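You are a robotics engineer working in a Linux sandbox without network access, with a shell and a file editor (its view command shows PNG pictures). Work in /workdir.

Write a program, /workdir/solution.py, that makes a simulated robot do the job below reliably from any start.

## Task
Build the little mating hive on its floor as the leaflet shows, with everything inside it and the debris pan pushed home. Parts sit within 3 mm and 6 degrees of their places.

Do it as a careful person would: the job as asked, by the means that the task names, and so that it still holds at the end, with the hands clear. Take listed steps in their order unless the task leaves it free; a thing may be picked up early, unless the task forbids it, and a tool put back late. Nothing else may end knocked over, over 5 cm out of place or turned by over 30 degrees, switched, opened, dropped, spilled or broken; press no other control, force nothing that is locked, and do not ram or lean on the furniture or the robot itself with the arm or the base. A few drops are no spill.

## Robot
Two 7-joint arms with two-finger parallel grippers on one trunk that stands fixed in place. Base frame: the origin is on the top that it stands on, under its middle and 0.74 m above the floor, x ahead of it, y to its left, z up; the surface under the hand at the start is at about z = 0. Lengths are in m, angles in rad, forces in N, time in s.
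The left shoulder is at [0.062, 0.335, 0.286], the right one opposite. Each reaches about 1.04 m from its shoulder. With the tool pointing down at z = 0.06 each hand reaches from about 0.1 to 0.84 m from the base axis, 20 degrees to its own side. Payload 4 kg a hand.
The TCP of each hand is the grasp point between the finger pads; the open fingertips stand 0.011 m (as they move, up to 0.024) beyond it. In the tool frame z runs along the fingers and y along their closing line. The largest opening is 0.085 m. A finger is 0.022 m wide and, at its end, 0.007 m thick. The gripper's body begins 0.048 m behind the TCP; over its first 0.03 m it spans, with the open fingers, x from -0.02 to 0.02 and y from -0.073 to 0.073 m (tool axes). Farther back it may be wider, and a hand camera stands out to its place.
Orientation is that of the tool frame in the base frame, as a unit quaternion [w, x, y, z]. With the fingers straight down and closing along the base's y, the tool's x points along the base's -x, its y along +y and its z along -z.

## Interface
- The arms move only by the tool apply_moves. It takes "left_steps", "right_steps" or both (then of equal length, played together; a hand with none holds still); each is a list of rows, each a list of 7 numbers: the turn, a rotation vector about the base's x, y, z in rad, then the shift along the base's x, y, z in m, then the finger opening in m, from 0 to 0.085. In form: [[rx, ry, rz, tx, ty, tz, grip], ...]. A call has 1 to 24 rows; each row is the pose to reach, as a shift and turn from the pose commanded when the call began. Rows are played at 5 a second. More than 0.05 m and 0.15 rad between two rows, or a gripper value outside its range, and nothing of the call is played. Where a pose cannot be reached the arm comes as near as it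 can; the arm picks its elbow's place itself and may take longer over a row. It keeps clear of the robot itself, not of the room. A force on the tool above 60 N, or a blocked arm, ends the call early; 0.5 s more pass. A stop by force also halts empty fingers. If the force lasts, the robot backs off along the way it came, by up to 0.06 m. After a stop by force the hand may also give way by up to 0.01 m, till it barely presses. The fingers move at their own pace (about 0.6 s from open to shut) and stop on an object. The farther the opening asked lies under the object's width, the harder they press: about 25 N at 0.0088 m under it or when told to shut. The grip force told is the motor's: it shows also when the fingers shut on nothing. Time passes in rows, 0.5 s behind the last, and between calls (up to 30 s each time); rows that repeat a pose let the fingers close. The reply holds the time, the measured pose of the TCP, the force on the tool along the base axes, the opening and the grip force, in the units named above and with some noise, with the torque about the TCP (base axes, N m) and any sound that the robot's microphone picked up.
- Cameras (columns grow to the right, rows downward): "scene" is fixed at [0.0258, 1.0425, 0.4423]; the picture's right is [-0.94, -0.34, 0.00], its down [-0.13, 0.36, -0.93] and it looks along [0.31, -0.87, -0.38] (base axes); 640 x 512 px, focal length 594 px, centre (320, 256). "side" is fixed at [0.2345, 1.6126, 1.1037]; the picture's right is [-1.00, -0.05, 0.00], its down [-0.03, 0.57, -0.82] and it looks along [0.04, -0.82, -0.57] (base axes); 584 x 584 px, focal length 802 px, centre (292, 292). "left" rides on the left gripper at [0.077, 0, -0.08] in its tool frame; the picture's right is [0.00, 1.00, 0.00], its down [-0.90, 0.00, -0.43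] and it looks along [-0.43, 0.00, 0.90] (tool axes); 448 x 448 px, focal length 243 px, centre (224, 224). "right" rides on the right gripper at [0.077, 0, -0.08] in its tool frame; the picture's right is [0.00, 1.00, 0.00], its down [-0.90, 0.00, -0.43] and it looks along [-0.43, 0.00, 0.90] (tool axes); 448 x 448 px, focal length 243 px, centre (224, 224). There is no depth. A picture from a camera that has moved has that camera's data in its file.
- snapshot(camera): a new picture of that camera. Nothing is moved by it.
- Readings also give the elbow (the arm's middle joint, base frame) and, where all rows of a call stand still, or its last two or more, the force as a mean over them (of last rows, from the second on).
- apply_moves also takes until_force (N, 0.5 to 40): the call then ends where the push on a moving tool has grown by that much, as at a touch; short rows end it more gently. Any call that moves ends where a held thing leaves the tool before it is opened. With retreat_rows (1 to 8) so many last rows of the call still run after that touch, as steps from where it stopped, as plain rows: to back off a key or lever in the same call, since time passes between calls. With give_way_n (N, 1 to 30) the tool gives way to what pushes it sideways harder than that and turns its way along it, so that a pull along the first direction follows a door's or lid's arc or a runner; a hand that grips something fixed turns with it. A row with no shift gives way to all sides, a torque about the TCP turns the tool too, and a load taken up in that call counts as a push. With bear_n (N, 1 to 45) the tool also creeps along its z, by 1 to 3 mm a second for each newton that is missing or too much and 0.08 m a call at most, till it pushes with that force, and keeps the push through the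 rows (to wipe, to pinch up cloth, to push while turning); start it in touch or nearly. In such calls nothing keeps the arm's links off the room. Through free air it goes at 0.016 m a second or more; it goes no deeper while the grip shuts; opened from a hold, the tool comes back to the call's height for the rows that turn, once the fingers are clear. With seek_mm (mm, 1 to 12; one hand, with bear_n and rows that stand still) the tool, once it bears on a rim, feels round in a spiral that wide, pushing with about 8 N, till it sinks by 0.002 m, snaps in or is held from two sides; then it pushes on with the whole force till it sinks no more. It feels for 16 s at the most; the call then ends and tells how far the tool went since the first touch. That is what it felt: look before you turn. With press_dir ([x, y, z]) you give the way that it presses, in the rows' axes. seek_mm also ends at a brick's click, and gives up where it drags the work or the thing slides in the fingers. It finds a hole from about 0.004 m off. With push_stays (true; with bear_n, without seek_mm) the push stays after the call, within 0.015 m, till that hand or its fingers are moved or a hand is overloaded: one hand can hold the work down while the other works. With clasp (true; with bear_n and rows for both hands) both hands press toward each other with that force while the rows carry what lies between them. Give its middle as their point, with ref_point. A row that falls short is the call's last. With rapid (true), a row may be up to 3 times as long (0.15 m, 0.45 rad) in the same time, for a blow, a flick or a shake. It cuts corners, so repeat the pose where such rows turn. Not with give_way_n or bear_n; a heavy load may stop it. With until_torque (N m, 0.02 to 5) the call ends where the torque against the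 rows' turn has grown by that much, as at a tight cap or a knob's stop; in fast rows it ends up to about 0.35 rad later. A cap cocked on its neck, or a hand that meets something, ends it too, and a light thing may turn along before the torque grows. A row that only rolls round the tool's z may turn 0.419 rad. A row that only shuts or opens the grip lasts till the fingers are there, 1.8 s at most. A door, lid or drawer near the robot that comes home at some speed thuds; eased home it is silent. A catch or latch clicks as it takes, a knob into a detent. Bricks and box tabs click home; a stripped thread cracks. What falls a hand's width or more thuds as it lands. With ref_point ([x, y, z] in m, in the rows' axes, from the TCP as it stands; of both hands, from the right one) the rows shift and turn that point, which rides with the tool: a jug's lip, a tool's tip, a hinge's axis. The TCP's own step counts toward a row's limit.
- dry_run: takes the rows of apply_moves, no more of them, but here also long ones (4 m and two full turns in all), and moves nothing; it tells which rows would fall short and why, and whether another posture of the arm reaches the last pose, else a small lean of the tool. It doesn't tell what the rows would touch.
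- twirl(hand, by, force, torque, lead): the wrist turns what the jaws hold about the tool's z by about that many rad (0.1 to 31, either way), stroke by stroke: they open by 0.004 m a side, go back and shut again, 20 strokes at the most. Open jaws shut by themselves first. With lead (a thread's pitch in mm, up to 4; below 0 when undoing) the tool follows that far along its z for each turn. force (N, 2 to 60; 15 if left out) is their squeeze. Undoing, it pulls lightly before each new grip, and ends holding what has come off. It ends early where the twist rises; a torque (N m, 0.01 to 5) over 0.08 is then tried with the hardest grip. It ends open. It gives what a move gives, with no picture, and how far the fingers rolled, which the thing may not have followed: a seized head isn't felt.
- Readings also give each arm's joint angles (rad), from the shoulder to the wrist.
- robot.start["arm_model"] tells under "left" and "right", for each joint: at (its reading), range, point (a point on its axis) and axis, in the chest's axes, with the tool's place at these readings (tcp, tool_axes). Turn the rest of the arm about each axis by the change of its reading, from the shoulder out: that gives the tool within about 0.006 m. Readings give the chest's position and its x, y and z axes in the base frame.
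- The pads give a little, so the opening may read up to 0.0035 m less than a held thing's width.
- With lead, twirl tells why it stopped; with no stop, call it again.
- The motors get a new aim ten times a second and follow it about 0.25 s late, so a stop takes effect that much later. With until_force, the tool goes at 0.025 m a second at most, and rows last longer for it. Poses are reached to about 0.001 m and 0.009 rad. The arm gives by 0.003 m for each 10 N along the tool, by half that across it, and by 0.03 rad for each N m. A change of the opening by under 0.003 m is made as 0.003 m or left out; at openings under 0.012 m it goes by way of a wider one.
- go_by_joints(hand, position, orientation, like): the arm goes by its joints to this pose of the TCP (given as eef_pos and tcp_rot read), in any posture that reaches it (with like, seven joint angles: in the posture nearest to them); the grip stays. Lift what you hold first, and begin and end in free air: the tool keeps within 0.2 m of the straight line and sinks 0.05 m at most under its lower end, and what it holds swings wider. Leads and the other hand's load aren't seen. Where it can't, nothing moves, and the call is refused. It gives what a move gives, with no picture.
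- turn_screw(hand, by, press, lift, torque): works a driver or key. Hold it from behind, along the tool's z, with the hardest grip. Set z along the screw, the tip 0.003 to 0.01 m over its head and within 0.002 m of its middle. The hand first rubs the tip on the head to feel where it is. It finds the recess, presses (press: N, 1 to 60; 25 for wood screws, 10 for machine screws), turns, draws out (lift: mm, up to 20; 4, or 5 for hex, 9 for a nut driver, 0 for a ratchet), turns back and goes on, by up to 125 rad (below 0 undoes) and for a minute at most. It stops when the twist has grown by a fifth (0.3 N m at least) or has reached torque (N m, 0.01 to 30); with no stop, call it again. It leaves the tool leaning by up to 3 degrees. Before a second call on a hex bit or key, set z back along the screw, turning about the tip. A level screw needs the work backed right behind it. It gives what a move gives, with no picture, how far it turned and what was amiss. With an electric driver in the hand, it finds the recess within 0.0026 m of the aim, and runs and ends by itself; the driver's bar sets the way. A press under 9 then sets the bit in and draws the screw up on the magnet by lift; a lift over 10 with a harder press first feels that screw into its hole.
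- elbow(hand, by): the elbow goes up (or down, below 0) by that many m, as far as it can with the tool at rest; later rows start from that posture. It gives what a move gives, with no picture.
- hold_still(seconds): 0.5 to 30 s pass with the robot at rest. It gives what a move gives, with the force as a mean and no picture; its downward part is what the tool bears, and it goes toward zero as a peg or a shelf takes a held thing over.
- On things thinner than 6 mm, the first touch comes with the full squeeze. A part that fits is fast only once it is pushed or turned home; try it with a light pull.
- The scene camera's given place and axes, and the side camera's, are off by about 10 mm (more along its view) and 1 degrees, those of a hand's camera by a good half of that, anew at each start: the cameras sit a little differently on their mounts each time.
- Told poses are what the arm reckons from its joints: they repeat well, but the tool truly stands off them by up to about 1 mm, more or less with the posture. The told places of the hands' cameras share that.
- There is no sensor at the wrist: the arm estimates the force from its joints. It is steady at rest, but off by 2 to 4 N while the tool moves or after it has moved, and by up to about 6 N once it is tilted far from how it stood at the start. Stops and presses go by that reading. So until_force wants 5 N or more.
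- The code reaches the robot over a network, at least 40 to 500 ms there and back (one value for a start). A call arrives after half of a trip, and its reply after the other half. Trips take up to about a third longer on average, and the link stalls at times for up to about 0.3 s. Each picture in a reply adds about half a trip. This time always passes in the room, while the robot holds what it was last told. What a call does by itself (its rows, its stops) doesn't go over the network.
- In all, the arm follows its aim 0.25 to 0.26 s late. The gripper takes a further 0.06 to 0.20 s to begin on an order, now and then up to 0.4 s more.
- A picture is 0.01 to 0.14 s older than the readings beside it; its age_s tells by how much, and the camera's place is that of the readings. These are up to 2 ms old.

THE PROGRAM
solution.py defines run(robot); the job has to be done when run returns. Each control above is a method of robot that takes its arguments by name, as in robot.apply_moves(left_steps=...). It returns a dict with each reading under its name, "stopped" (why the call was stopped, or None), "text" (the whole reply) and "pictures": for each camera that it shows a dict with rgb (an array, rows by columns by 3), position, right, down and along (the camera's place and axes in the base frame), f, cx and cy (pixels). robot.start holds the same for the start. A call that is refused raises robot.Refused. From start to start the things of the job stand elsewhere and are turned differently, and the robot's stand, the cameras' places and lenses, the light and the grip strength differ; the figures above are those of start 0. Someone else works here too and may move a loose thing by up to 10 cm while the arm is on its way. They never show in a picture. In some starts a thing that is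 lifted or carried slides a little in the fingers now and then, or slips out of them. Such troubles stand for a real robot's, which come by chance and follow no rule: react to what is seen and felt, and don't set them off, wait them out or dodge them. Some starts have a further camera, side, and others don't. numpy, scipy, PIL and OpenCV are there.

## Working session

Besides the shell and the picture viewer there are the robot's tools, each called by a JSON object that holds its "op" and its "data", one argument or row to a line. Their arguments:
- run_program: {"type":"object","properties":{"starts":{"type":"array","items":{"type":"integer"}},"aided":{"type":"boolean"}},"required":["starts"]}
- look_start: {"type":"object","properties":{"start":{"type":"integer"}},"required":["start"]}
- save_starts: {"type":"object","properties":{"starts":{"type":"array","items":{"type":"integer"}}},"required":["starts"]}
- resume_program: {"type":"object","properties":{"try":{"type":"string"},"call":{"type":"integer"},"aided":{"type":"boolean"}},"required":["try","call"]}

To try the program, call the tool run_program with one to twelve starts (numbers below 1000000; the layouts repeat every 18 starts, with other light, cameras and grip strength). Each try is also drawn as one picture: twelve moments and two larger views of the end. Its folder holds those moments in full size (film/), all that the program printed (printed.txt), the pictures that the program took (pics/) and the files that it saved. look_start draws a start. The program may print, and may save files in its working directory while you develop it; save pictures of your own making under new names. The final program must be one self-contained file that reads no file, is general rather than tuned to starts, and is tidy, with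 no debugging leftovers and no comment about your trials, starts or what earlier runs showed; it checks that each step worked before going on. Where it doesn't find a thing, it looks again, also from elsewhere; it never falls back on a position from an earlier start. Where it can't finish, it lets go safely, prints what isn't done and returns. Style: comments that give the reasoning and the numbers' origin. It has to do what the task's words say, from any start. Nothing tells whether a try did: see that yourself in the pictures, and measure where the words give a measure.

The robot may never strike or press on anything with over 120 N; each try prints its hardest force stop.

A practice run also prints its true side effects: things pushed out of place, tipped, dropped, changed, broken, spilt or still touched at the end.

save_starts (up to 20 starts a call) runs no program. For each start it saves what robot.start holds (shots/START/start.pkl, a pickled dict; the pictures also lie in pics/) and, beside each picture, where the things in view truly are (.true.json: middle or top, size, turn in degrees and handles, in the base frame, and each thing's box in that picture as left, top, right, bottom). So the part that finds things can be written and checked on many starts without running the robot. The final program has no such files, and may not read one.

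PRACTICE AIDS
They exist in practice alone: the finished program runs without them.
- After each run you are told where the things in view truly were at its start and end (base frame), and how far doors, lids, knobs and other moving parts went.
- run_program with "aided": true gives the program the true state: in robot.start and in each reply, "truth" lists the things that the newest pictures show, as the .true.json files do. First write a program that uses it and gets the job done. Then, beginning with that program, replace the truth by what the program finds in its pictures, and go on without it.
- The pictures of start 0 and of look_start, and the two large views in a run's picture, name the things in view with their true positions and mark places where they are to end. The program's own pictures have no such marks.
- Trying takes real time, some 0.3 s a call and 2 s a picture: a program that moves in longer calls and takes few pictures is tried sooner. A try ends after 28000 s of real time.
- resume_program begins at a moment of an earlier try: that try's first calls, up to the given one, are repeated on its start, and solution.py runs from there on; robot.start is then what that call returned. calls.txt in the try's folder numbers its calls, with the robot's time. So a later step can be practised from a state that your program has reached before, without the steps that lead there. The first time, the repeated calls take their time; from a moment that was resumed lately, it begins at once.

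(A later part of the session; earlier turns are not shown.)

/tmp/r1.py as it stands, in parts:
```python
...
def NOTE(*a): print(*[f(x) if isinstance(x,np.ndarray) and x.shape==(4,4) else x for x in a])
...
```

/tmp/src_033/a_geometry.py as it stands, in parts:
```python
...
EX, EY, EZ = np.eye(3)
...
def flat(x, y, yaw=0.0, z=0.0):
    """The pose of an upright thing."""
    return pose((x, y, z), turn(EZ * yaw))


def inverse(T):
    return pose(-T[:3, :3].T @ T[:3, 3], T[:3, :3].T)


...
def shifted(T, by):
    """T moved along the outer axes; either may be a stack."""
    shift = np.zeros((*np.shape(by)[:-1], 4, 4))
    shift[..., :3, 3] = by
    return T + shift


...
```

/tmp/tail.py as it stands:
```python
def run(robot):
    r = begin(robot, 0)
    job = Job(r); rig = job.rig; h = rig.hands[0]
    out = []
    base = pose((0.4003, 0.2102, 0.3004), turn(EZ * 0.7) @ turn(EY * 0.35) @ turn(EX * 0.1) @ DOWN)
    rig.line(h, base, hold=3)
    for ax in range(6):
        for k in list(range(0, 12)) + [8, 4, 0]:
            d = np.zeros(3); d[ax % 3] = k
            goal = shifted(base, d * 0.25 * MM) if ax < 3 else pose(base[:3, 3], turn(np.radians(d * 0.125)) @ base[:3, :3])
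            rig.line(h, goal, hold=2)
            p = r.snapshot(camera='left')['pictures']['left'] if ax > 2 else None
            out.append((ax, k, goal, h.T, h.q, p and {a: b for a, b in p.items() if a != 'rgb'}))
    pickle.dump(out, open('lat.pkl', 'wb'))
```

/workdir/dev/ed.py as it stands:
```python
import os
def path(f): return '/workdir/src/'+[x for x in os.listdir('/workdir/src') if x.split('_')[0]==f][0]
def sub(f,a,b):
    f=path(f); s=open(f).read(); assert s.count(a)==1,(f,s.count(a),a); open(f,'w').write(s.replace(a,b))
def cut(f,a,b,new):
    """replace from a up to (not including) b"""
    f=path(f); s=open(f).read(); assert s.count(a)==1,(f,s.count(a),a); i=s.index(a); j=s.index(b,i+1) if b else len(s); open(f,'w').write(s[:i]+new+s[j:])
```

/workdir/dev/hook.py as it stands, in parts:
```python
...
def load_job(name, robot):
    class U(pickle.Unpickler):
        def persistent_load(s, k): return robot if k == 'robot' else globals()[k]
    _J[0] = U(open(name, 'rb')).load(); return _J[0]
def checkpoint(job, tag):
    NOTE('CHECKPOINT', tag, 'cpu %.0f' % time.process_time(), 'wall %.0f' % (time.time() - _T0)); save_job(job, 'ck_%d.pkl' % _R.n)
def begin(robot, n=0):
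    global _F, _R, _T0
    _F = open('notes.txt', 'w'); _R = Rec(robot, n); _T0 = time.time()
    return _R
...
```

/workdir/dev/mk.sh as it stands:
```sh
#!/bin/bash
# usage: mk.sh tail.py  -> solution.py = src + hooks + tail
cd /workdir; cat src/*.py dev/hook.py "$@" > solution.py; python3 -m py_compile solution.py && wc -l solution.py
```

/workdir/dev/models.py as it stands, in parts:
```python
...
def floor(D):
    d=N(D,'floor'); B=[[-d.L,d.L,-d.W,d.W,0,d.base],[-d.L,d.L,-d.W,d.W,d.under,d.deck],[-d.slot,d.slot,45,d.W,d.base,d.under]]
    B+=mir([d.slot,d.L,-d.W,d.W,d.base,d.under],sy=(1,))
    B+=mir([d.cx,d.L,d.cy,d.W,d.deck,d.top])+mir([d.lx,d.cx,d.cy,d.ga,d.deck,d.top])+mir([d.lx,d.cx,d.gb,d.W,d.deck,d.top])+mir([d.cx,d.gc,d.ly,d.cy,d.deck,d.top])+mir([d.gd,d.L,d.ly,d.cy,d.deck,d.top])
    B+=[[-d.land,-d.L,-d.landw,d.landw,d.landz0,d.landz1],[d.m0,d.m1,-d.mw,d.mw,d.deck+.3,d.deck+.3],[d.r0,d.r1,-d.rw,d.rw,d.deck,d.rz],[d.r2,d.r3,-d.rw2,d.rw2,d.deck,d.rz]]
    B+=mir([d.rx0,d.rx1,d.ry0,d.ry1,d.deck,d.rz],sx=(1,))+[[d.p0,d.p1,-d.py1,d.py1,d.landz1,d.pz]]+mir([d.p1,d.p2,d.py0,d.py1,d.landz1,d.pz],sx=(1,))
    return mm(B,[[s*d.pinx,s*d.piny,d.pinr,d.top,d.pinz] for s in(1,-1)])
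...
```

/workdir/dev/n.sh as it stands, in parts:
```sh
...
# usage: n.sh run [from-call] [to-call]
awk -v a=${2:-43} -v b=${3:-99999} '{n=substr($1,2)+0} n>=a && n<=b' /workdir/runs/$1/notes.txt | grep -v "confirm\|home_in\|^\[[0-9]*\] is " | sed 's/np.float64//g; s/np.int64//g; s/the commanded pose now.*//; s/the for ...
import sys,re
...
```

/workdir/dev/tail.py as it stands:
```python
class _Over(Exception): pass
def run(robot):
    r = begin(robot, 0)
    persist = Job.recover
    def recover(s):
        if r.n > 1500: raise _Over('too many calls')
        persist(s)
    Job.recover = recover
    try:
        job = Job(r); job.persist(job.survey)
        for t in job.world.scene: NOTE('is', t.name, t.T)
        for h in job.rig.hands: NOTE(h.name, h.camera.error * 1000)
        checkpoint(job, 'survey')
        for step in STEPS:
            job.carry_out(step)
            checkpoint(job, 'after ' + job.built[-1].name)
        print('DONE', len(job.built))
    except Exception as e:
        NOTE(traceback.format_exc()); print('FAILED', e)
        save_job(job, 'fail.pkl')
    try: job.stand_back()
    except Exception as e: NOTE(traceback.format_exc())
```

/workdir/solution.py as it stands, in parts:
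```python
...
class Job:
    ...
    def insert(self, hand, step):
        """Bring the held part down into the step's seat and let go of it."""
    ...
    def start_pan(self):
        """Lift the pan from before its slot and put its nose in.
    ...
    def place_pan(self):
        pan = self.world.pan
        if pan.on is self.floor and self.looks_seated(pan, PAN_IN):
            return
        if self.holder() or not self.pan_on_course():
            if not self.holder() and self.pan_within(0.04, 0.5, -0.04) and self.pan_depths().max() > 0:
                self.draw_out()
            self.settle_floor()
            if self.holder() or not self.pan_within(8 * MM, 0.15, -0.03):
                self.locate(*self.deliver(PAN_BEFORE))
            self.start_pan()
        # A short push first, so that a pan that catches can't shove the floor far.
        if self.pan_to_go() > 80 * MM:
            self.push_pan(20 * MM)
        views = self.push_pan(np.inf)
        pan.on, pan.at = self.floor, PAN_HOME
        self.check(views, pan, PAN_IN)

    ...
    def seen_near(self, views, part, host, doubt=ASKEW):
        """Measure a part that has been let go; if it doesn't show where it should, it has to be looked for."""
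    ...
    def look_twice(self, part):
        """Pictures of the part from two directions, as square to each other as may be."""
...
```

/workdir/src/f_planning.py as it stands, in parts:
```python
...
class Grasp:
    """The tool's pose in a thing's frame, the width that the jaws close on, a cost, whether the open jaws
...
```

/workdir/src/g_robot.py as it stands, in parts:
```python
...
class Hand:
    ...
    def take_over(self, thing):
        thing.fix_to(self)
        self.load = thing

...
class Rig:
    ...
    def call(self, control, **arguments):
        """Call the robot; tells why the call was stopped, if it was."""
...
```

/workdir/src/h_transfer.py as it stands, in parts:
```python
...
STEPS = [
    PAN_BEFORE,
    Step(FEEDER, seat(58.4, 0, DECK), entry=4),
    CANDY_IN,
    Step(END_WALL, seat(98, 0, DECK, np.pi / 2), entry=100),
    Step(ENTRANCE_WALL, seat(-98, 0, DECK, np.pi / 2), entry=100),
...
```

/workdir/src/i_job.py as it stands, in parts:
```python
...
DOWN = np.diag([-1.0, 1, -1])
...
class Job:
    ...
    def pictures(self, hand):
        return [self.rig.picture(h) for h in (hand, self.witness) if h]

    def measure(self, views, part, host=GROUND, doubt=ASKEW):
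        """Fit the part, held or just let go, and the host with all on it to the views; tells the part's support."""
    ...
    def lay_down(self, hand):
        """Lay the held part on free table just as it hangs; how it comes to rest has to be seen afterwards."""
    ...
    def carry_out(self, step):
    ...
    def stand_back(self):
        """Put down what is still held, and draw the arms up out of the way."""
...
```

```bash
cd /workdir; cat > dev/tail_228.py <<'EOF'
def run(robot):
    r = begin(robot, 82)
    job = load_job('/workdir/runs/035_start228/ck_42.pkl', r); W, rig = job.world, job.rig
    rig.call('hold_still', seconds=0.5)
    for h in rig.hands: h.aim = h.T
    W.floor.T = pickle.load(open('/tmp/floorT.pkl', 'rb')) if os.path.exists('/tmp/floorT.pkl') else flat(.1967, .1784, np.radians(173.02))
    job.site = W.floor.T
    hand, pan = rig.hands[0], W.pan
    pan.T = shifted(pan.T, .15 * EZ); hand.grip = .006; hand.grasp = Grasp(inverse(pan.T) @ hand.T, .016, 0); hand.take_over(pan)
    try:
        job.measure(job.pictures(hand), pan)
        job.carry_out(STEPS[0]); checkpoint(job, 'pan')
        saved = Job.held_fit, Job.put_aside, Job.pass_on, Job.lay_down
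        def lay(s, hand):
            Job.held_fit, Job.put_aside, Job.pass_on, Job.lay_down = saved
            NOTE('LAY DOWN'); s.lay_down(hand)
        Job.held_fit = Job.put_aside = Job.pass_on = lambda *a: None
        Job.lay_down = lay
        job.carry_out(STEPS[1])
        print('DONE', len(job.built))
    except Exception as e:
        NOTE(traceback.format_exc()); print('FAILED', e)
    job.stand_back()
EOF
dev/mk.sh dev/tail_228.py
```

```text
3326 solution.py
```

{"op": "resume_program", "data": {
  "try": "034_start228",
  "call": 82,
  "aided": true
}}

```text
start 228: the program ran to its end; ended at 961 s after 304 calls; force stops 0; side effects: none; picture: runs/036_start228/film.png
truly, at the start (base frame, m): hive floor middle [0.119, 0.183, 0.067], turned 173.0 degrees; debris pan middle [0.328, 0.443, 0.014], turned 160.0 degrees; notched side wall middle [0.132, 0.512, 0.058], turned -88.0 degrees; notched side wall middle [0.176, 0.514, 0.058], turned -88.0 degrees; entrance wall middle [0.044, 0.509, 0.058], turned -88.0 degrees; end wall middle [0.088, 0.51, 0.058], turned -88.0 degrees; wax frame middle [0.173, -0.064, 0.051], turned -120.0 degrees; wax frame middle [0.196, -0.024, 0.051], turned -120.0 degrees; wax frame middle [0.218, 0.016, 0.051], turned -120.0 degrees; queen excluder middle [0.15, -0.104, 0.057], turned -120.0 degrees; feeder middle [-0.003, -0.205, 0.04], turned 67.0 degrees; bee candy middle [0.241, -0.301, 0.017], turned -179.0 degrees; crown board middle [0.435, 0.761, 0.011], turned 82.0 degrees; queen cell middle [0.232, 0.596, 0.022], turned 59.0 degrees; entrance block middle [0.274, 0.787, 0.012], turned 84.0 degrees; hive roof middle [0.471, -0.093, 0.029], turned 87.0 degrees
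truly, at the end (base frame, m): hive floor middle [0.207, 0.135, 0.067], turned 174.0 degrees; debris pan middle [0.193, 0.159, 0.018], turned 174.0 degrees; notched side wall middle [0.132, 0.512, 0.058], turned -88.0 degrees; notched side wall middle [0.176, 0.514, 0.058], turned -88.0 degrees; entrance wall middle [0.044, 0.509, 0.058], turned -88.0 degrees; end wall middle [0.088, 0.51, 0.058], turned -88.0 degrees; wax frame middle [0.173, -0.064, 0.051], turned -120.0 degrees; wax frame middle [0.196, -0.024, 0.051], turned -120.0 degrees; wax frame middle [0.218, 0.016, 0.051], turned -120.0 degrees; queen excluder middle [0.15, -0.104, 0.057], turned -120.0 degrees; feeder middle [0.132, 0.144, 0.066], turned -6.0 degrees; bee candy middle [0.241, -0.301, 0.017], turned -179.0 degrees; crown board middle [0.435, 0.761, 0.011], turned 82.0 degrees; queen cell middle [0.232, 0.596, 0.022], turned 59.0 degrees; entrance block middle [0.274, 0.787, 0.012], turned 84.0 degrees; hive roof middle [0.471, -0.093, 0.029], turned 87.0 degrees
Trying again: the debris pan missed its slot.
Trying again: the floor isn't where it was.
Trying again: the debris pan missed its slot.
Trying again: no grip brings the feeder to its place.
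DONE 2
```

```bash
cd /workdir; grep -v "orient\|home_in" runs/036_start228/notes.txt | sed 's/np.float64//g; s/np.int64//g; s/Support//; s/  */ /g' | cut -c1-200 | head -90
```

```text
[85] measure debris pan <324.3 431.1 149.7 yaw 158.93 tilt 0.17> in hand [-0.7449 0.0191 0.2562] base [0. 0. 0.] [ 0.2091 0.2091 0.9352 760. ] [0. 0. 0. 0.] [(0.21)]
[85] wide 0.589 0.309 ((0.01229112347097667), 0.1799475436580404)
[85] measure debris pan <336.4 428.3 149.8 yaw 169.50 tilt 0.74> in hand [0.175 0.0941 0.0016] base [0. 0. 0.] [ 0.5949 0.5949 0.952 754. ] [0. 0. 0. 0.] [(0.59)]
[87] witness [-95.6696 -16.8287 202.009 ]
[91] measure debris pan <1.3 -138.1 44.0 yaw 0.98 tilt 0.39> in hand [0.1964 0.1876 1.3735] base [ 0.6454 -0.4021 -0.0409] [ 0.7115 0.7115 0.9002 1950. ] [ 0.7573 0.7573 0.9348 2410. ] [(0.7), (0.73)]
[94] stopped apply_moves stopped in row 9 (left hand): the force on the tool changed by as much as was asked; the commanded pose now lies on the row's line, as far along as the tool got
[99] confirm debris pan <212.4 308.1 0.1 yaw 173.12 tilt 0.14> (score=(0.7650718967320598), edges=(0.7650718967320598), colours=(0.9312796467608492), length=(1442))
[99] TAKE debris pan right lean 12 [ 0. -75.3978 32.5949] [-1. -0. -0.] open 40 cost 2.2
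[108] confirm debris pan <212.1 307.6 0.1 yaw 172.70 tilt 0.16> (score=(0.7593787798697759), edges=(0.7593787798697759), colours=(0.977374285843054), length=(942))
[111] confirm debris pan <212.6 308.0 0.3 yaw 173.14 tilt 0.20> (score=(0.7359072278825851), edges=(0.7359072278825851), colours=(0.9110956051191826), length=(724))
[113] gap 16 of 16
[113] witness None
[115] measure debris pan <1.2 -130.1 0.0 yaw -0.25 tilt 0.01> in hand [-0.3061 -0.8048 0.0285] base [ 0. 0. -0.0588] [ 0.5279 0.5279 0.9282 292. ] [0. 0. 0. 0.] [(0.53)]
[115] pan gripped <1.1 -130.1 0.0 yaw -0.25 tilt 0.18>
[123] lined up <-0.0 -125.7 5.7 yaw 0.09 tilt 0.06>
[124] stopped apply_moves stopped in row 6 (right hand): the force on the tool changed by as much as was asked; the commanded pose now lies on the row's line, as far along as the tool got
[126] measure debris pan <0.2 -118.6 2.5 yaw -0.20 tilt 1.26> in hand [-0.6082 -0.2101 2.8763] base [0. 0. 0.] [ 0.557 0.557 0.9204 340. ] [0. 0. 0. 0.] [(0.56)]
[128] stopped apply_moves stopped in row 3 (right hand): the force on the tool changed by as much as was asked; the commanded pose now lies on the row's line, as far along as the tool got
[131] TROUBLE the debris pan missed its slot 
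[131] TAKE debris pan right lean 12 [ 0. -75.3978 32.5949] [-1. -0. -0.] open 40 cost 2.1
[136] confirm debris pan <213.6 308.1 0.1 yaw 171.96 tilt 0.06> (score=(0.7620156413820777), edges=(0.7620156413820777), colours=(0.9831249035415643), length=(942))
[139] confirm debris pan <213.8 307.4 0.1 yaw 172.73 tilt 0.04> (score=(0.6901210341793977), edges=(0.6901210341793977), colours=(0.9023908864697924), length=(730))
[141] gap 16 of 16
[141] witness None
[143] measure debris pan <-0.3 -131.2 0.1 yaw -0.62 tilt 0.02> in hand [0.098 0.7122 0.0745] base [0. 0. 0.] [ 0.5611 0.5611 0.8971 294. ] [0. 0. 0. 0.] [(0.56)]
[143] pan gripped <-0.3 -131.2 0.1 yaw -0.62 tilt 0.02>
[145] lined up <-0.8 -125.3 6.2 yaw -0.05 tilt 0.05>
[148] measure debris pan <-0.6 -108.0 7.2 yaw -0.12 tilt 0.33> in hand [-0.0645 -0.1366 -0.8362] base [0. 0. 0.] [ 0.5085 0.5085 0.9072 300. ] [0. 0. 0. 0.] [(0.51)]
[151] PUSH right [ 0. -93.8136 32.6871] 0.246
[154] measure debris pan <-1.3 -105.4 -0.8 yaw -0.27 tilt 1.63> in hand [-0.366 -3.0639 -0.8136] base [-0.0557 -0.4587 0.0019] [ 0.7344 0.7344 0.9645 416. ] [ 0.2769 0.5527 0.001 158. ] [(0.73)]
[158] stopped apply_moves stopped in row 1 (right hand): the held thing left the tool; the commanded pose is now the measured one
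[162] measure debris pan <-0.9 -83.0 0.8 yaw -1.15 tilt 1.88> in hand [-1.0426 -1.9058 -1.2372] base [ 0.4344 0.3787 -0.0181] [ 0.7644 0.7644 0.9834 982. ] [ 0.1603 0.2028 0.2902 1128. ] [(0.76)]
[162] confirm floor <193.1 307.2 -0.0 yaw 82.39 tilt 0.08> (score=(0.1637771879663597), edges=(0.16515953577927753), colours=(0.49163022706260673), length=(2998))
[162] confirm floor <187.6 249.4 -0.0 yaw -108.51 tilt 0.03> (score=(0.11375391629026674), edges=(0.1152509831828462), colours=(0.48701037638694716), length=(2338))
[162] confirm floor <224.3 281.4 -0.0 yaw -6.96 tilt 0.04> (score=(0.1665486924340931), edges=(0.17849832440275845), colours=(0.433054654666099), length=(2474))
[162] TROUBLE the floor isn't where it was 
[172] confirm frame rack <185.3 -44.8 0.1 yaw -119.54 tilt 0.14> (score=(0.7503919484562894), edges=(0.7503919484562894), colours=(0.9256433672453795), length=(5392))
[172] confirm debris pan <207.9 262.0 0.6 yaw 172.89 tilt 1.74> (score=(0.6482194445198494), edges=(0.6482194445198494), colours=(0.873195884557149), length=(4316))
[172] confirm floor <192.9 145.5 0.1 yaw 172.94 tilt 0.08> (score=(0.7390051531687966), edges=(0.7390051531687966), colours=(0.9451140672410161), length=(14406))
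[172] confirm floor <228.1 141.6 -0.1 yaw -6.34 tilt 0.13> (score=(0.30721588338863304), edges=(0.30721588338863304), colours=(0.7665498695690323), length=(15046))
[172] confirm frame rack <185.3 -44.8 0.0 yaw -119.55 tilt 0.13> (score=(0.7680149001240251), edges=(0.7680149001240251), colours=(0.9249099547235382), length=(5278))
[172] confirm debris pan <208.1 262.0 0.6 yaw 172.88 tilt 1.67> (score=(0.8005543846242377), edges=(0.8005543846242377), colours=(0.9681298228850053), length=(2968))
[172] confirm floor <192.9 145.6 0.1 yaw 172.91 tilt 0.13> (score=(0.7425190332307939), edges=(0.7425190332307939), colours=(0.9444688642611844), length=(14402))
[172] TAKE debris pan right lean 0 [ 0. -73. 37.921] [0. 1. 0.] open 40 cost 1.92
[179] confirm debris pan <208.3 261.5 0.6 yaw 173.71 tilt 1.69> (score=(0.707261013199786), edges=(0.707261013199786), colours=(0.9913606239118398), length=(1120))
[179] confirm floor <192.8 145.0 0.1 yaw 172.89 tilt 0.08> (score=(0.7137120475993939), edges=(0.7137120475993939), colours=(0.931152658406844), length=(3266))
[182] confirm debris pan <208.3 261.0 0.7 yaw 173.00 tilt 1.71> (score=(0.7316715193837514), edges=(0.7316715193837514), colours=(0.9317905902314972), length=(1086))
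[184] gap 16 of 16
[190] measure debris pan <-1.1 -130.8 0.1 yaw -0.06 tilt 0.11> in hand [-0.1235 0.2592 0.0155] base [-0.2584 -0.2955 -0.1053] [ 0.7642 0.7642 0.93 1324. ] [ 0.7665 0.7665 0.8795 1646. ] [(0.76)]
[190] site here <192.5 144.7 -0.0 yaw 172.95 tilt 0.08> 12 727
[190] TAKE debris pan right lean 0 [ 0. -73. 37.921] [0. 1. 0.] open 40 cost 1.8
[195] confirm debris pan <210.2 274.2 0.1 yaw 173.33 tilt 0.07> (score=(0.760968472378754), edges=(0.760968472378754), colours=(0.9860255960100425), length=(1464))
[198] confirm debris pan <210.1 274.2 0.1 yaw 173.01 tilt 0.15> (score=(0.7446171035831946), edges=(0.7446171035831946), colours=(0.9192934613853809), length=(1306))
[200] gap 16 of 16
[203] witness [109.7299 7.6242 304.4045]
[207] measure debris pan <-0.5 -129.7 -0.3 yaw 0.16 tilt 0.05> in hand [-1.2014 -0.2414 -0.0106] base [-0.0898 0.5638 0.2094] [ 0.679 0.679 0.9199 1998. ] [ 0.8087 0.8087 0.9696 4686. ] [(0.65), (0.78
[207] pan gripped <-0.5 -129.6 -0.1 yaw 0.16 tilt 0.18>
[215] lined up <1.7 -126.3 3.6 yaw -0.42 tilt 0.19>
[220] measure debris pan <-0.1 -113.6 4.6 yaw -1.98 tilt 0.17> in hand [-1.1543 -0.0709 -0.8522] base [-1.0925 -5.2754 -0.0775] [ 0.6477 0.6477 0.9323 1450. ] [ 0.7841 0.7841 0.966 4774. ] [(0.62), (0
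[225] TROUBLE the debris pan missed its slot 
[225] TAKE debris pan right lean 12 [ -3.5181 -73. 37.5512] [0. 1. 0.] open 40 cost 1.83
[230] confirm debris pan <206.1 271.9 0.1 yaw 171.81 tilt 0.03> (score=(0.7158128165961924), edges=(0.7158128165961924), colours=(0.9880822833912757), length=(1466))
[233] confirm debris pan <206.2 271.6 0.1 yaw 171.62 tilt 0.06> (score=(0.7153861876176019), edges=(0.7153861876176019), colours=(0.9346209519686032), length=(1304))
[235] gap 16 of 16
[239] witness [ 92.9486 -68.1079 204.4637]
[243] measure debris pan <-0.0 -132.5 0.2 yaw -2.29 tilt 0.07> in hand [-0.5322 -0.2456 0.2114] base [ 0.2505 -0.3749 -0.0848] [ 0.7071 0.7071 0.9348 2050. ] [ 0.7506 0.7506 0.9375 3462. ] [(0.64), (0
[243] pan gripped <-0.0 -132.6 0.1 yaw -2.29 tilt 0.07>
[251] lined up <0.2 -125.7 6.2 yaw 0.02 tilt 0.11>
[256] measure debris pan <1.1 -108.2 4.9 yaw 0.16 tilt 0.67> in hand [-0.2775 0.0139 1.1965] base [-0.3288 -0.3264 0.1113] [ 0.6944 0.6944 0.9512 1494. ] [ 0.723 0.723 0.918 3502. ] [(0.65), (0.78)]
[259] PUSH right [ 0. -96. 30.9451] 0.343
[267] measure debris pan <1.4 -107.6 0.3 yaw -0.10 tilt 1.52> in hand [ 0.0232 -0.2595 0.3609] base [ 0.7424 0.3125 -0.0684] [ 0.7024 0.7024 0.9423 594. ] [ 0.6495 0.6495 0.8415 1348. ] [(0.7), 0.0]
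[277] measure debris pan <-0.3 -87.9 3.4 yaw -0.31 tilt 2.20> in hand [1.4456 0.1522 1.3206] base [-0.5005 -0.4541 -0.096 ] [ 0.6999 0.6999 0.8597 1016. ] [ 0.7233 0.7233 0.9052 2882. ] [(0.7), 0.0]
[277] pushed 20 floor gave 0.504 to go 78.4 seen - felt -0.302
[277] PUSH right [ 0. -96. 30.9451] 0.483
[283] measure debris pan <-0.3 -87.2 3.7 yaw -0.32 tilt 1.42> in hand [ 1.5084 -0.6689 1.6448] base [ 0.0774 -0.0939 -0.0152] [ 0.6838 0.6838 0.8489 936. ] [ 0.7224 0.7224 0.8778 2302. ] [(0.68), (0.4
[294] measure debris pan <0.6 -8.0 2.4 yaw -0.84 tilt 0.92> in hand [-0.674 -1.1009 0.3068] base [ 0.1201 -2.6417 0.0096] [ 0.829 0.829 0.5806 310. ] [ 0.7052 0.7052 0.927 3488. ] [(0.83), 0.0]
[294] pushed 80.7 floor gave 2.61 to go -1.45 seen - felt 1.17
[294] measure debris pan <-0.2 -10.2 3.9 yaw -0.22 tilt 0.02> in hand [-0.1735 -0.6798 -0.0735] base [-0.0647 -0.2006 0.0001] [ 0.6416 0.6416 0.5718 414. ] [ 0.7051 0.7051 0.927 3486. ] [(0.64), 0.0]
[294] CHECK debris pan 0.705 0.222 [ 0.6416 0.6416 0.5718 414. ]
[294] CHECKPOINT pan cpu 86 wall 521
[294] TAKE feeder left lean 12 [ 0. 1.7147 74.0669] [1. 0. 0.] open 69 cost 1.29
[303] confirm feeder <-2.3 -204.7 0.1 yaw 66.63 tilt 0.15> (score=(0.8317849015603845), edges=(0.8317849015603845), colours=(0.8275227362626701), length=(732))
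[303] confirm candy <244.1 -301.4 0.0 yaw 1.46 tilt 0.06> (score=(0.7712348790424745), edges=(0.7712348790424745), colours=(0.9325504618161083), length=(336))
[306] confirm feeder <-2.1 -204.3 0.2 yaw 67.06 tilt 0.15> (score=(0.7731645045044894), edges=(0.7731645045044894), colours=(0.9042535955417212), length=(772))
[306] confirm candy <245.2 -301.8 -0.0 yaw 2.37 tilt 0.05> (score=(0.7713047681079304), edges=(0.7713047681079304), colours=(0.9925091071027738), length=(336))
[308] gap 44.8 of 45
[312] measure feeder <-2.9 -204.0 150.7 yaw 67.23 tilt 0.15> in hand [-0.2679 0.266 -0.5039] base [0. 0. 0.] [ 0.729 0.729 0.8641 650. ] [0. 0. 0. 0.] [(0.73)]
[312] lifted 0.595 0.219 572 572
[312] LAY DOWN
[315] stopped apply_moves stopped in row 5 (left hand): the force on the tool changed by as much as was asked; the commanded pose now lies on the row's line, as far along as the tool got
```

```bash
cd /workdir; cat > /tmp/e4.py <<'EOF'
import sys; sys.path.insert(0,'dev')
from ed import *
sub('i', '''            self.start_pan()
        # A short push first''', '''            self.start_pan()
            if self.witness is None:
                # The holder's camera alone may not have shown the floor give way.
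                self.seen_near(self.look_twice(pan), pan, self.floor)
        # A short push first''')
EOF
python3 /tmp/e4.py; tail -22 runs/036_start228/notes.txt | grep -v "orient\|home_in" | sed 's/np.float64//g; s/np.int64//g; s/Support//; s/  */ /g' | cut -c1-160; python3 dev/final.py; rm -rf /tmp/src_037; cp -r src /tmp/src_037; cp solution.py /tmp/solution_037.py; grep -n "NOTE\|pickle\|open(" solution.py
```

```text
[342] confirm candy <242.5 -301.5 -0.2 yaw 0.77 tilt 0.10> (score=(0.8259344566241632), edges=(0.8259344566241632), colours=(0.9992170671201889), length=(336))
[345] confirm feeder <301.2 -152.8 -0.1 yaw -179.91 tilt 0.09> (score=(0.7489610783811532), edges=(0.7489610783811532), colours=(0.8153835935263574), length=(70
[345] confirm candy <242.5 -302.1 -0.3 yaw 0.86 tilt 0.11> (score=(0.8145521191996148), edges=(0.8145521191996148), colours=(0.9720151872994541), length=(336))
[347] gap 44.8 of 45
[351] measure feeder <301.5 -152.2 150.1 yaw -179.81 tilt 0.30> in hand [ 0.5436 0.0324 -0.2637] base [0. 0. 0.] [ 0.6713 0.6713 0.5463 714. ] [0. 0. 0. 0.] [(0
[351] lifted 0.298 0.393 572 572
[355] witness [-140.4394 -144.994 206.0873]
[359] measure feeder <57.7 -0.5 159.2 yaw -0.46 tilt 0.22> in hand [ 0.8086 0.2416 -0.0836] base [-0.1462 0.6318 0.0873] [ 0.672 0.672 0.5758 1070. ] [ 0.7263 0
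[365] measure feeder <57.4 0.2 34.5 yaw 0.23 tilt 0.22> in hand [-0.0861 -0.0397 -0.4558] base [-0.4271 -0.241 -0.0278] [ 0.6806 0.6806 0.6624 1266. ] [ 0.7289 
[372] lined up 0 <58.4 0.3 34.3 yaw -0.01 tilt 0.06>
[373] stopped apply_moves stopped in row 10 (right hand): the force on the tool changed by as much as was asked; the commanded pose now lies on the row's line, 
[377] measure feeder <58.6 -0.6 26.4 yaw -0.00 tilt 0.32> in hand [0.1768 0.0536 0.3209] base [ 0.0207 0.1424 -0.0149] [ 0.6425 0.6425 0.6943 1142. ] [ 0.7357 0
[377] entered 3.29 [-0.5 -0.3 -0.9]
[384] measure feeder <58.6 -1.7 27.1 yaw -0.03 tilt 0.68> in hand [-0.0045 -1.0766 1.06 ] base [0.3735 0.5145 0.02 ] [ 0.7286 0.7286 0.8382 1232. ] [ 0.7442 0.7
[384] CHECK feeder 2 0.685 [ 0.7286 0.7286 0.8382 1232. ]
unused: {'__init__': 2265, '_': 2122, 'entrance_wall': 1179, 'end_wall': 1179, 'excluder': 1182}
unbound: set()
3214 lines
```

{"op": "run_program", "data": {
  "starts": [300,316,332,344,358,371]
}}

```text
start 300: the program ran to its end; ended at 2416 s after 1009 calls; force stops 0; side effects: none; picture: runs/037_start300/film.png
truly, at the start (base frame, m): hive floor middle [0.119, 0.183, 0.067], turned 173.0 degrees; debris pan middle [0.328, 0.443, 0.014], turned 160.0 degrees; notched side wall middle [0.132, 0.512, 0.058], turned -88.0 degrees; notched side wall middle [0.176, 0.514, 0.058], turned -88.0 degrees; entrance wall middle [0.044, 0.509, 0.058], turned -88.0 degrees; end wall middle [0.088, 0.51, 0.058], turned -88.0 degrees; wax frame middle [0.173, -0.064, 0.051], turned -120.0 degrees; wax frame middle [0.196, -0.024, 0.051], turned -120.0 degrees; wax frame middle [0.218, 0.016, 0.051], turned -120.0 degrees; queen excluder middle [0.15, -0.104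, 0.057], turned -120.0 degrees; feeder middle [-0.003, -0.205, 0.04], turned 67.0 degrees; bee candy middle [0.241, -0.301, 0.017], turned -179.0 degrees; crown board middle [0.435, 0.761, 0.011], turned 82.0 degrees; queen cell middle [0.232, 0.596, 0.022], turned 59.0 degrees; entrance block middle [0.274, 0.787, 0.012], turned 84.0 degrees; hive roof middle [0.471, -0.093, 0.029], turned 87.0 degrees
truly, at the end (base frame, m): hive floor middle [0.364, 0.206, 0.067], turned -87.0 degrees; debris pan middle [0.343, 0.189, 0.018], turned -87.0 degrees; notched side wall middle [0.307, 0.187, 0.076], turned -87.0 degrees; notched side wall middle [0.423, 0.193, 0.076], turned -87.0 degrees; entrance wall middle [0.361, 0.288, 0.076], turned -177.0 degrees; end wall middle [0.37, 0.092, 0.076], turned 3.0 degrees; wax frame middle [0.362, 0.256, 0.082], turned 93.0 degrees; wax frame middle [0.364, 0.223, 0.082], turned 93.0 degrees; wax frame middle [0.365, 0.19, 0.082], turned -87.0 degrees; queen excluder middle [0.367, 0.167, 0.076], turned -87.0 degrees; feeder middle [0.368, 0.131, 0.066], turned -87.0 degrees; bee candy middle [0.367, 0.13, 0.047], turned -88.0 degrees; crown board middle [0.365, 0.19, 0.137], turned -87.0 degrees; queen cell middle [0.362, 0.24, 0.124], turned -31.0 degrees; entrance block middle [0.36, 0.3, 0.038], turned -87.0 degrees; hive roof middle [0.366, 0.191, 0.147], turned -87.0 degrees
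Trying again: the floor isn't where it was.
Trying again: the floor didn't come up.
Trying again: the jaws missed the frame.
Trying again: the jaws missed the frame.
Trying again: the left arm was stopped on its way (stopped (left hand): the held thing left the tool; the commanded pose is now the measured one).
The hive is built.

start 316: the program ran to its end; ended at 1721 s after 861 calls; force stops 0; side effects: none; picture: runs/037_start316/film.png
truly, at the start (base frame, m): hive floor middle [0.236, 0.016, 0.067], turned -141.0 degrees; debris pan middle [0.487, 0.04, 0.014], turned 3.0 degrees; notched side wall middle [0.277, 0.282, 0.058], turned -91.0 degrees; notched side wall middle [0.321, 0.281, 0.058], turned -91.0 degrees; entrance wall middle [0.189, 0.283, 0.058], turned -91.0 degrees; end wall middle [0.233, 0.282, 0.058], turned -91.0 degrees; wax frame middle [0.197, -0.307, 0.051], turned -85.0 degrees; wax frame middle [0.193, -0.261, 0.051], turned -85.0 degrees; wax frame middle [0.189, -0.215, 0.051], turned -85.0 degrees; queen excluder middle [0.201, -0.353, 0.057], turned -85.0 degrees; feeder middle [0.382, -0.182, 0.04], turned 114.0 degrees; bee candy middle [0.067, -0.564, 0.017], turned -166.0 degrees; crown board middle [0.322, 0.558, 0.011], turned -8.0 degrees; queen cell middle [0.034, 0.425, 0.022], turned 92.0 degrees; entrance block middle [0.402, 0.349, 0.012], turned -89.0 degrees; hive roof middle [0.469, -0.485, 0.029], turned 65.0 degrees
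truly, at the end (base frame, m): hive floor middle [0.237, 0.015, 0.067], turned -141.0 degrees; debris pan middle [0.21, 0.022, 0.018], turned -141.0 degrees; notched side wall middle [0.261, -0.04, 0.076], turned -141.0 degrees; notched side wall middle [0.187, 0.05, 0.076], turned -141.0 degrees; entrance wall middle [0.3, 0.066, 0.076], turned 129.0 degrees; end wall middle [0.148, -0.057, 0.076], turned 129.0 degrees; wax frame middle [0.275, 0.046, 0.082], turned -141.0 degrees; wax frame middle [0.224, 0.005, 0.082], turned -141.0 degrees; wax frame middle [0.25, 0.026, 0.082], turned -141.0 degrees; queen excluder middle [0.206, -0.011, 0.076], turned -141.0 degrees; feeder middle [0.18, -0.032, 0.066], turned 39.0 degrees; bee candy middle [0.179, -0.031, 0.047], turned 38.0 degrees; crown board middle [0.225, 0.004, 0.137], turned -141.0 degrees; queen cell middle [0.263, 0.035, 0.124], turned -113.0 degrees; entrance block middle [0.309, 0.074, 0.038], turned 39.0 degrees; hive roof middle [0.225, 0.003, 0.147], turned -140.0 degrees
Trying again: the candy lay 2.9 mm off the feeder's middle.
Trying again: the frame didn't come up.
The hive is built.

start 332: the program ran to its end; ended at 1921 s after 873 calls; force stops 0; side effects: none; picture: runs/037_start332/film.png
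truly, at the start (base frame, m): hive floor middle [0.26, -0.338, 0.067], turned -158.0 degrees; debris pan middle [0.487, -0.3, 0.014], turned -90.0 degrees; notched side wall middle [0.187, -0.028, 0.058], turned -98.0 degrees; notched side wall middle [0.231, -0.034, 0.058], turned -98.0 degrees; entrance wall middle [0.1, -0.015, 0.058], turned -98.0 degrees; end wall middle [0.144, -0.021, 0.058], turned -98.0 degrees; wax frame middle [0.315, -0.586, 0.051], turned -83.0 degrees; wax frame middle [0.31, -0.54, 0.051], turned -83.0 degrees; wax frame middle [0.305, -0.495, 0.051], turned -83.0 degrees; queen excluder middle [0.321, -0.632, 0.057], turned -83.0 degrees; feeder middle [0.447, -0.553, 0.04], turned -27.0 degrees; bee candy middle [0.116, -0.662, 0.017], turned -138.0 degrees; crown board middle [0.464, 0.088, 0.011], turned 99.0 degrees; queen cell middle [0.292, -0.117, 0.022], turned 110.0 degrees; entrance block middle [0.296, 0.207, 0.012], turned 86.0 degrees; hive roof middle [0.303, -0.809, 0.029], turned -76.0 degrees
truly, at the end (base frame, m): hive floor middle [0.304, -0.292, 0.067], turned 105.0 degrees; debris pan middle [0.321, -0.27, 0.018], turned 105.0 degrees; notched side wall middle [0.356, -0.261, 0.076], turned 105.0 degrees; notched side wall middle [0.244, -0.291, 0.076], turned 105.0 degrees; entrance wall middle [0.325, -0.37, 0.076], turned 15.0 degrees; end wall middle [0.274, -0.181, 0.076], turned 15.0 degrees; wax frame middle [0.318, -0.34, 0.082], turned 105.0 degrees; wax frame middle [0.308, -0.308, 0.082], turned -75.0 degrees; wax frame middle [0.3, -0.277, 0.082], turned -75.0 degrees; queen excluder middle [0.294, -0.253, 0.076], turned -75.0 degrees; feeder middle [0.283, -0.219, 0.066], turned -75.0 degrees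; bee candy middle [0.283, -0.22, 0.047], turned -76.0 degrees; crown board middle [0.3, -0.276, 0.137], turned 105.0 degrees; queen cell middle [0.313, -0.323, 0.124], turned 100.0 degrees; entrance block middle [0.33, -0.382, 0.038], turned 105.0 degrees; hive roof middle [0.3, -0.276, 0.147], turned 105.0 degrees
Trying again: the entrance block sits 5.7 mm and 1 degrees off its place.
The hive is built.

start 344: the program ran to its end; ended at 1652 s after 856 calls; force stops 0; side effects: none; picture: runs/037_start344/film.png
truly, at the start (base frame, m): hive floor middle [0.217, 0.03, 0.067], turned 172.0 degrees; debris pan middle [0.433, 0.214, 0.014], turned -5.0 degrees; notched side wall middle [0.262, 0.276, 0.058], turned -94.0 degrees; notched side wall middle [0.305, 0.272, 0.058], turned -94.0 degrees; entrance wall middle [0.174, 0.282, 0.058], turned -94.0 degrees; end wall middle [0.218, 0.279, 0.058], turned -94.0 degrees; wax frame middle [0.261, -0.216, 0.051], turned -78.0 degrees; wax frame middle [0.251, -0.171, 0.051], turned -78.0 degrees; wax frame middle [0.241, -0.126, 0.051], turned -78.0 degrees; queen excluder middle [0.271, -0.261, 0.057], turned -78.0 degrees; feeder middle [0.195, -0.509, 0.04], turned -108.0 degrees; bee candy middle [0.261, -0.407, 0.017], turned 70.0 degrees; crown board middle [0.372, 0.547, 0.011], turned -42.0 degrees; queen cell middle [0.435, 0.392, 0.022], turned 7.0 degrees; entrance block middle [0.051, 0.443, 0.012], turned -59.0 degrees; hive roof middle [0.472, -0.459, 0.029], turned 96.0 degrees
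truly, at the end (base frame, m): hive floor middle [0.364, -0.012, 0.067], turned 150.0 degrees; debris pan middle [0.361, 0.016, 0.018], turned 150.0 degrees; notched side wall middle [0.321, -0.053, 0.076], turned 150.0 degrees; notched side wall middle [0.379, 0.047, 0.076], turned 150.0 degrees; entrance wall middle [0.435, -0.053, 0.076], turned -120.0 degrees; end wall middle [0.266, 0.046, 0.076], turned -120.0 degrees; wax frame middle [0.407, -0.037, 0.082], turned -30.0 degrees; wax frame middle [0.378, -0.021, 0.082], turned -30.0 degrees; wax frame middle [0.35, -0.004, 0.082], turned -31.0 degrees; queen excluder middle [0.33, 0.008, 0.076], turned -30.0 degrees; feeder middle [0.3, 0.027, 0.066], turned -31.0 degrees; bee candy middle [0.302, 0.026, 0.047], turned 149.0 degrees; crown board middle [0.35, -0.004, 0.137], turned 150.0 degrees; queen cell middle [0.392, -0.029, 0.124], turned -27.0 degrees; entrance block middle [0.445, -0.059, 0.038], turned 150.0 degrees; hive roof middle [0.35, -0.003, 0.147], turned -30.0 degrees
Trying again: the feeder has moved.
The hive is built.

start 358: the program ran to its end; ended at 1820 s after 918 calls; force stops 0; side effects: none; picture: runs/037_start358/film.png
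truly, at the start (base frame, m): hive floor middle [0.37, -0.214, 0.067], turned 15.0 degrees; debris pan middle [0.461, 0.022, 0.014], turned -114.0 degrees; notched side wall middle [0.113, -0.132, 0.058], turned 0.0 degrees; notched side wall middle [0.113, -0.088, 0.058], turned 0.0 degrees; entrance wall middle [0.113, -0.22, 0.058], turned 0.0 degrees; end wall middle [0.113, -0.176, 0.058], turned 0.0 degrees; wax frame middle [0.717, -0.182, 0.051], turned -12.0 degrees; wax frame middle [0.672, -0.173, 0.051], turned -12.0 degrees; wax frame middle [0.627, -0.163, 0.051], turned -12.0 degrees; queen excluder middle [0.762, -0.191, 0.057], turned -12.0 degrees; feeder middle [0.706, 0.012, 0.04], turned -60.0 degrees; bee candy middle [0.821, -0.32, 0.017], turned 101.0 degrees; crown board middle [0.211, 0.053, 0.011], turned 10.0 degrees; queen cell middle [-0.082, -0.117, 0.022], turned -71.0 degrees; entrance block middle [-0.214, -0.247, 0.012], turned -82.0 degrees; hive roof middle [0.935, -0.026, 0.029], turned -79.0 degrees
truly, at the end (base frame, m): hive floor middle [0.37, -0.213, 0.067], turned 15.0 degrees; debris pan middle [0.392, -0.23, 0.018], turned 15.0 degrees; notched side wall middle [0.371, -0.153, 0.076], turned 15.0 degrees; notched side wall middle [0.401, -0.264, 0.076], turned 15.0 degrees; entrance wall middle [0.292, -0.234, 0.076], turned -75.0 degrees; end wall middle [0.481, -0.183, 0.076], turned 105.0 degrees; wax frame middle [0.322, -0.226, 0.082], turned 15.0 degrees; wax frame middle [0.355, -0.218, 0.082], turned 15.0 degrees; wax frame middle [0.386, -0.208, 0.082], turned 15.0 degrees; queen excluder middle [0.41, -0.202, 0.076], turned 15.0 degrees; feeder middle [0.443, -0.193, 0.066], turned -165.0 degrees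; bee candy middle [0.442, -0.192, 0.047], turned 15.0 degrees; crown board middle [0.386, -0.208, 0.137], turned 15.0 degrees; queen cell middle [0.338, -0.222, 0.124], turned 4.0 degrees; entrance block middle [0.28, -0.238, 0.038], turned 15.0 degrees; hive roof middle [0.386, -0.208, 0.147], turned -165.0 degrees
Trying again: the candy lay 2.0 mm off the feeder's middle.
The hive is built.

start 371: the program ran to its end; ended at 2399 s after 986 calls; force stops 0; side effects: none; picture: runs/037_start371/film.png
truly, at the start (base frame, m): hive floor middle [0.446, 0.285, 0.067], turned 99.0 degrees; debris pan middle [0.673, -0.066, 0.014], turned 168.0 degrees; notched side wall middle [0.706, 0.154, 0.058], turned 155.0 degrees; notched side wall middle [0.687, 0.114, 0.058], turned 155.0 degrees; entrance wall middle [0.743, 0.234, 0.058], turned 155.0 degrees; end wall middle [0.724, 0.194, 0.058], turned 155.0 degrees; wax frame middle [0.222, 0.188, 0.051], turned -174.0 degrees; wax frame middle [0.268, 0.193, 0.051], turned -174.0 degrees; wax frame middle [0.314, 0.198, 0.051], turned -174.0 degrees; queen excluder middle [0.177, 0.182, 0.057], turned -174.0 degrees; feeder middle [0.048, 0.182, 0.04], turned 38.0 degrees; bee candy middle [-0.002, -0.112, 0.017], turned -152.0 degrees; crown board middle [0.99, -0.008, 0.011], turned 134.0 degrees; queen cell middle [0.975, 0.323, 0.022], turned -171.0 degrees; entrance block middle [1.048, 0.286, 0.012], turned 61.0 degrees; hive roof middle [0.202, -0.038, 0.029], turned 98.0 degrees
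truly, at the end (base frame, m): hive floor middle [0.421, 0.281, 0.067], turned 99.0 degrees; debris pan middle [0.44, 0.301, 0.018], turned 99.0 degrees; notched side wall middle [0.475, 0.306, 0.076], turned 99.0 degrees; notched side wall middle [0.361, 0.288, 0.076], turned 99.0 degrees; entrance wall middle [0.433, 0.2, 0.076], turned -171.0 degrees; end wall middle [0.403, 0.394, 0.076], turned -171.0 degrees; wax frame middle [0.429, 0.232, 0.082], turned -81.0 degrees; wax frame middle [0.424, 0.264, 0.082], turned 99.0 degrees; wax frame middle [0.418, 0.297, 0.082], turned 99.0 degrees; queen excluder middle [0.414, 0.321, 0.076], turned 99.0 degrees; feeder middle [0.41, 0.355, 0.066], turned 99.0 degrees; bee candy middle [0.41, 0.354, 0.047], turned -82.0 degrees; crown board middle [0.418, 0.297, 0.137], turned 99.0 degrees; queen cell middle [0.427, 0.247, 0.124], turned 101.0 degrees; entrance block middle [0.435, 0.188, 0.038], turned 99.0 degrees; hive roof middle [0.417, 0.298, 0.147], turned 99.0 degrees
Trying again: the debris pan missed its slot.
Trying again: the debris pan missed its slot.
Trying again: the crown board isn't where it was.
The hive is built.
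```

```bash
cd /workdir; cmp solution.py /tmp/solution_037.py && echo same; cat > dev/judge.py <<'EOF'
"""offsets of the true end places (mm, 1 mm rounding) from the seats, in the floor's frame"""
import sys, numpy as np
NAMES = 'floor pan side side entrance end frame frame frame excluder feeder candy crown cell block roof'.split()
SEATS = dict(floor=[(-16.5,0,67,0,360)], pan=[(0,-23,18,0,360)], side=[(0,58,76,0,360),(0,-58,76,0,360)], entrance=[(-98,0,76,90,180)], end=[(98,0,76,90,180)],
  frame=[(x,0,82,0,180) for x in (-.1,-33.2,-66.1)], excluder=[(23.9,0,76,0,180)], feeder=[(58.4,0,66,0,180)], candy=[(58.4,0,47,0,180)], crown=[(0,0,137,0,360)],
  cell=[(-49.6,0,124,0,1)], block=[(-111,0,38,0,180)], roof=[(0,0,147,0,180)])
for line in sys.stdin:
    tag, rest = line.split(':'); rows = [None if r.strip()=='-' else np.array(r.split(), float) for r in rest.split(';')]
    a = np.radians(rows[0][3]); best = None
    for da in np.radians(np.linspace(-.5,.5,11)):
        R = np.array([[np.cos(a+da), np.sin(a+da)], [-np.sin(a+da), np.cos(a+da)]]); out = []
        for n, r in zip(NAMES, rows):
            if r is None: continue
            p = np.r_[R @ (r[:2]-rows[0][:2]) + (-16.5,0), r[2]]
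            out.append(min((np.linalg.norm(p-s[:3]), abs((r[3]-rows[0][3]-s[3]+s[4]/2) % s[4]-s[4]/2), n) for s in SEATS[n]))
        if best is None or sum(o[0]**2 for o in out) < sum(o[0]**2 for o in best): best = out
    print(tag, len(best), 'worst', ['%s %.1f' % (n, d) for d, _, n in sorted(best)[::-1][:3]], 'turn', max(o[1] for o in best))
EOF
python3 dev/judge.py <<'EOF'
300: 364 206 67 -87;343 189 18 -87;307 187 76 -87;423 193 76 -87;361 288 76 -177;370 92 76 3;362 256 82 93;364 223 82 93;365 190 82 -87;367 167 76 -87;368 131 66 -87;367 130 47 -88;365 190 137 -87;362 240 124 -31;360 300 38 -87;366 191 147 -87
316: 237 15 67 -141;210 22 18 -141;261 -40 76 -141;187 50 76 -141;300 66 76 129;148 -57 76 129;275 46 82 -141;224 5 82 -141;250 26 82 -141;206 -11 76 -141;180 -32 66 39;179 -31 47 38;225 4 137 -141;263 35 124 -113;309 74 38 39;225 3 147 -140
332: 304 -292 67 105;321 -270 18 105;356 -261 76 105;244 -291 76 105;325 -370 76 15;274 -181 76 15;318 -340 82 105;308 -308 82 -75;300 -277 82 -75;294 -253 76 -75;283 -219 66 -75;283 -220 47 -76;300 -276 137 105;313 -323 124 100;330 -382 38 105;300 -276 147 105
344: 364 -12 67 150;361 16 18 150;321 -53 76 150;379 47 76 150;435 -53 76 -120;266 46 76 -120;407 -37 82 -30;378 -21 82 -30;350 -4 82 -31;330 8 76 -30;300 27 66 -31;302 26 47 149;350 -4 137 150;392 -29 124 -27;445 -59 38 150;350 -3 147 -30
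358: 370 -213 67 15;392 -230 18 15;371 -153 76 15;401 -264 76 15;292 -234 76 -75;481 -183 76 105;322 -226 82 15;355 -218 82 15;386 -208 82 15;410 -202 76 15;443 -193 66 -165;442 -192 47 15;386 -208 137 15;338 -222 124 4;280 -238 38 15;386 -208 147 -165
371: 421 281 67 99;440 301 18 99;475 306 76 99;361 288 76 99;433 200 76 -171;403 394 76 -171;429 232 82 -81;424 264 82 99;418 297 82 99;414 321 76 99;410 355 66 99;410 354 47 -82;418 297 137 99;427 247 124 101;435 188 38 99;417 298 147 99
EOF
```

```text
same
300 16 worst ['roof 1.9', 'excluder 1.7', 'candy 1.4'] turn 1.0
316 16 worst ['roof 1.8', 'block 1.5', 'candy 1.2'] turn 1.0
332 16 worst ['block 1.3', 'feeder 1.3', 'candy 1.0'] turn 1.0
344 16 worst ['candy 2.5', 'feeder 1.1', 'block 1.1'] turn 1.0
358 16 worst ['frame 1.2', 'candy 1.1', 'block 1.1'] turn 0.0
371 16 worst ['roof 1.6', 'cell 1.6', 'pan 1.2'] turn 1.0
```

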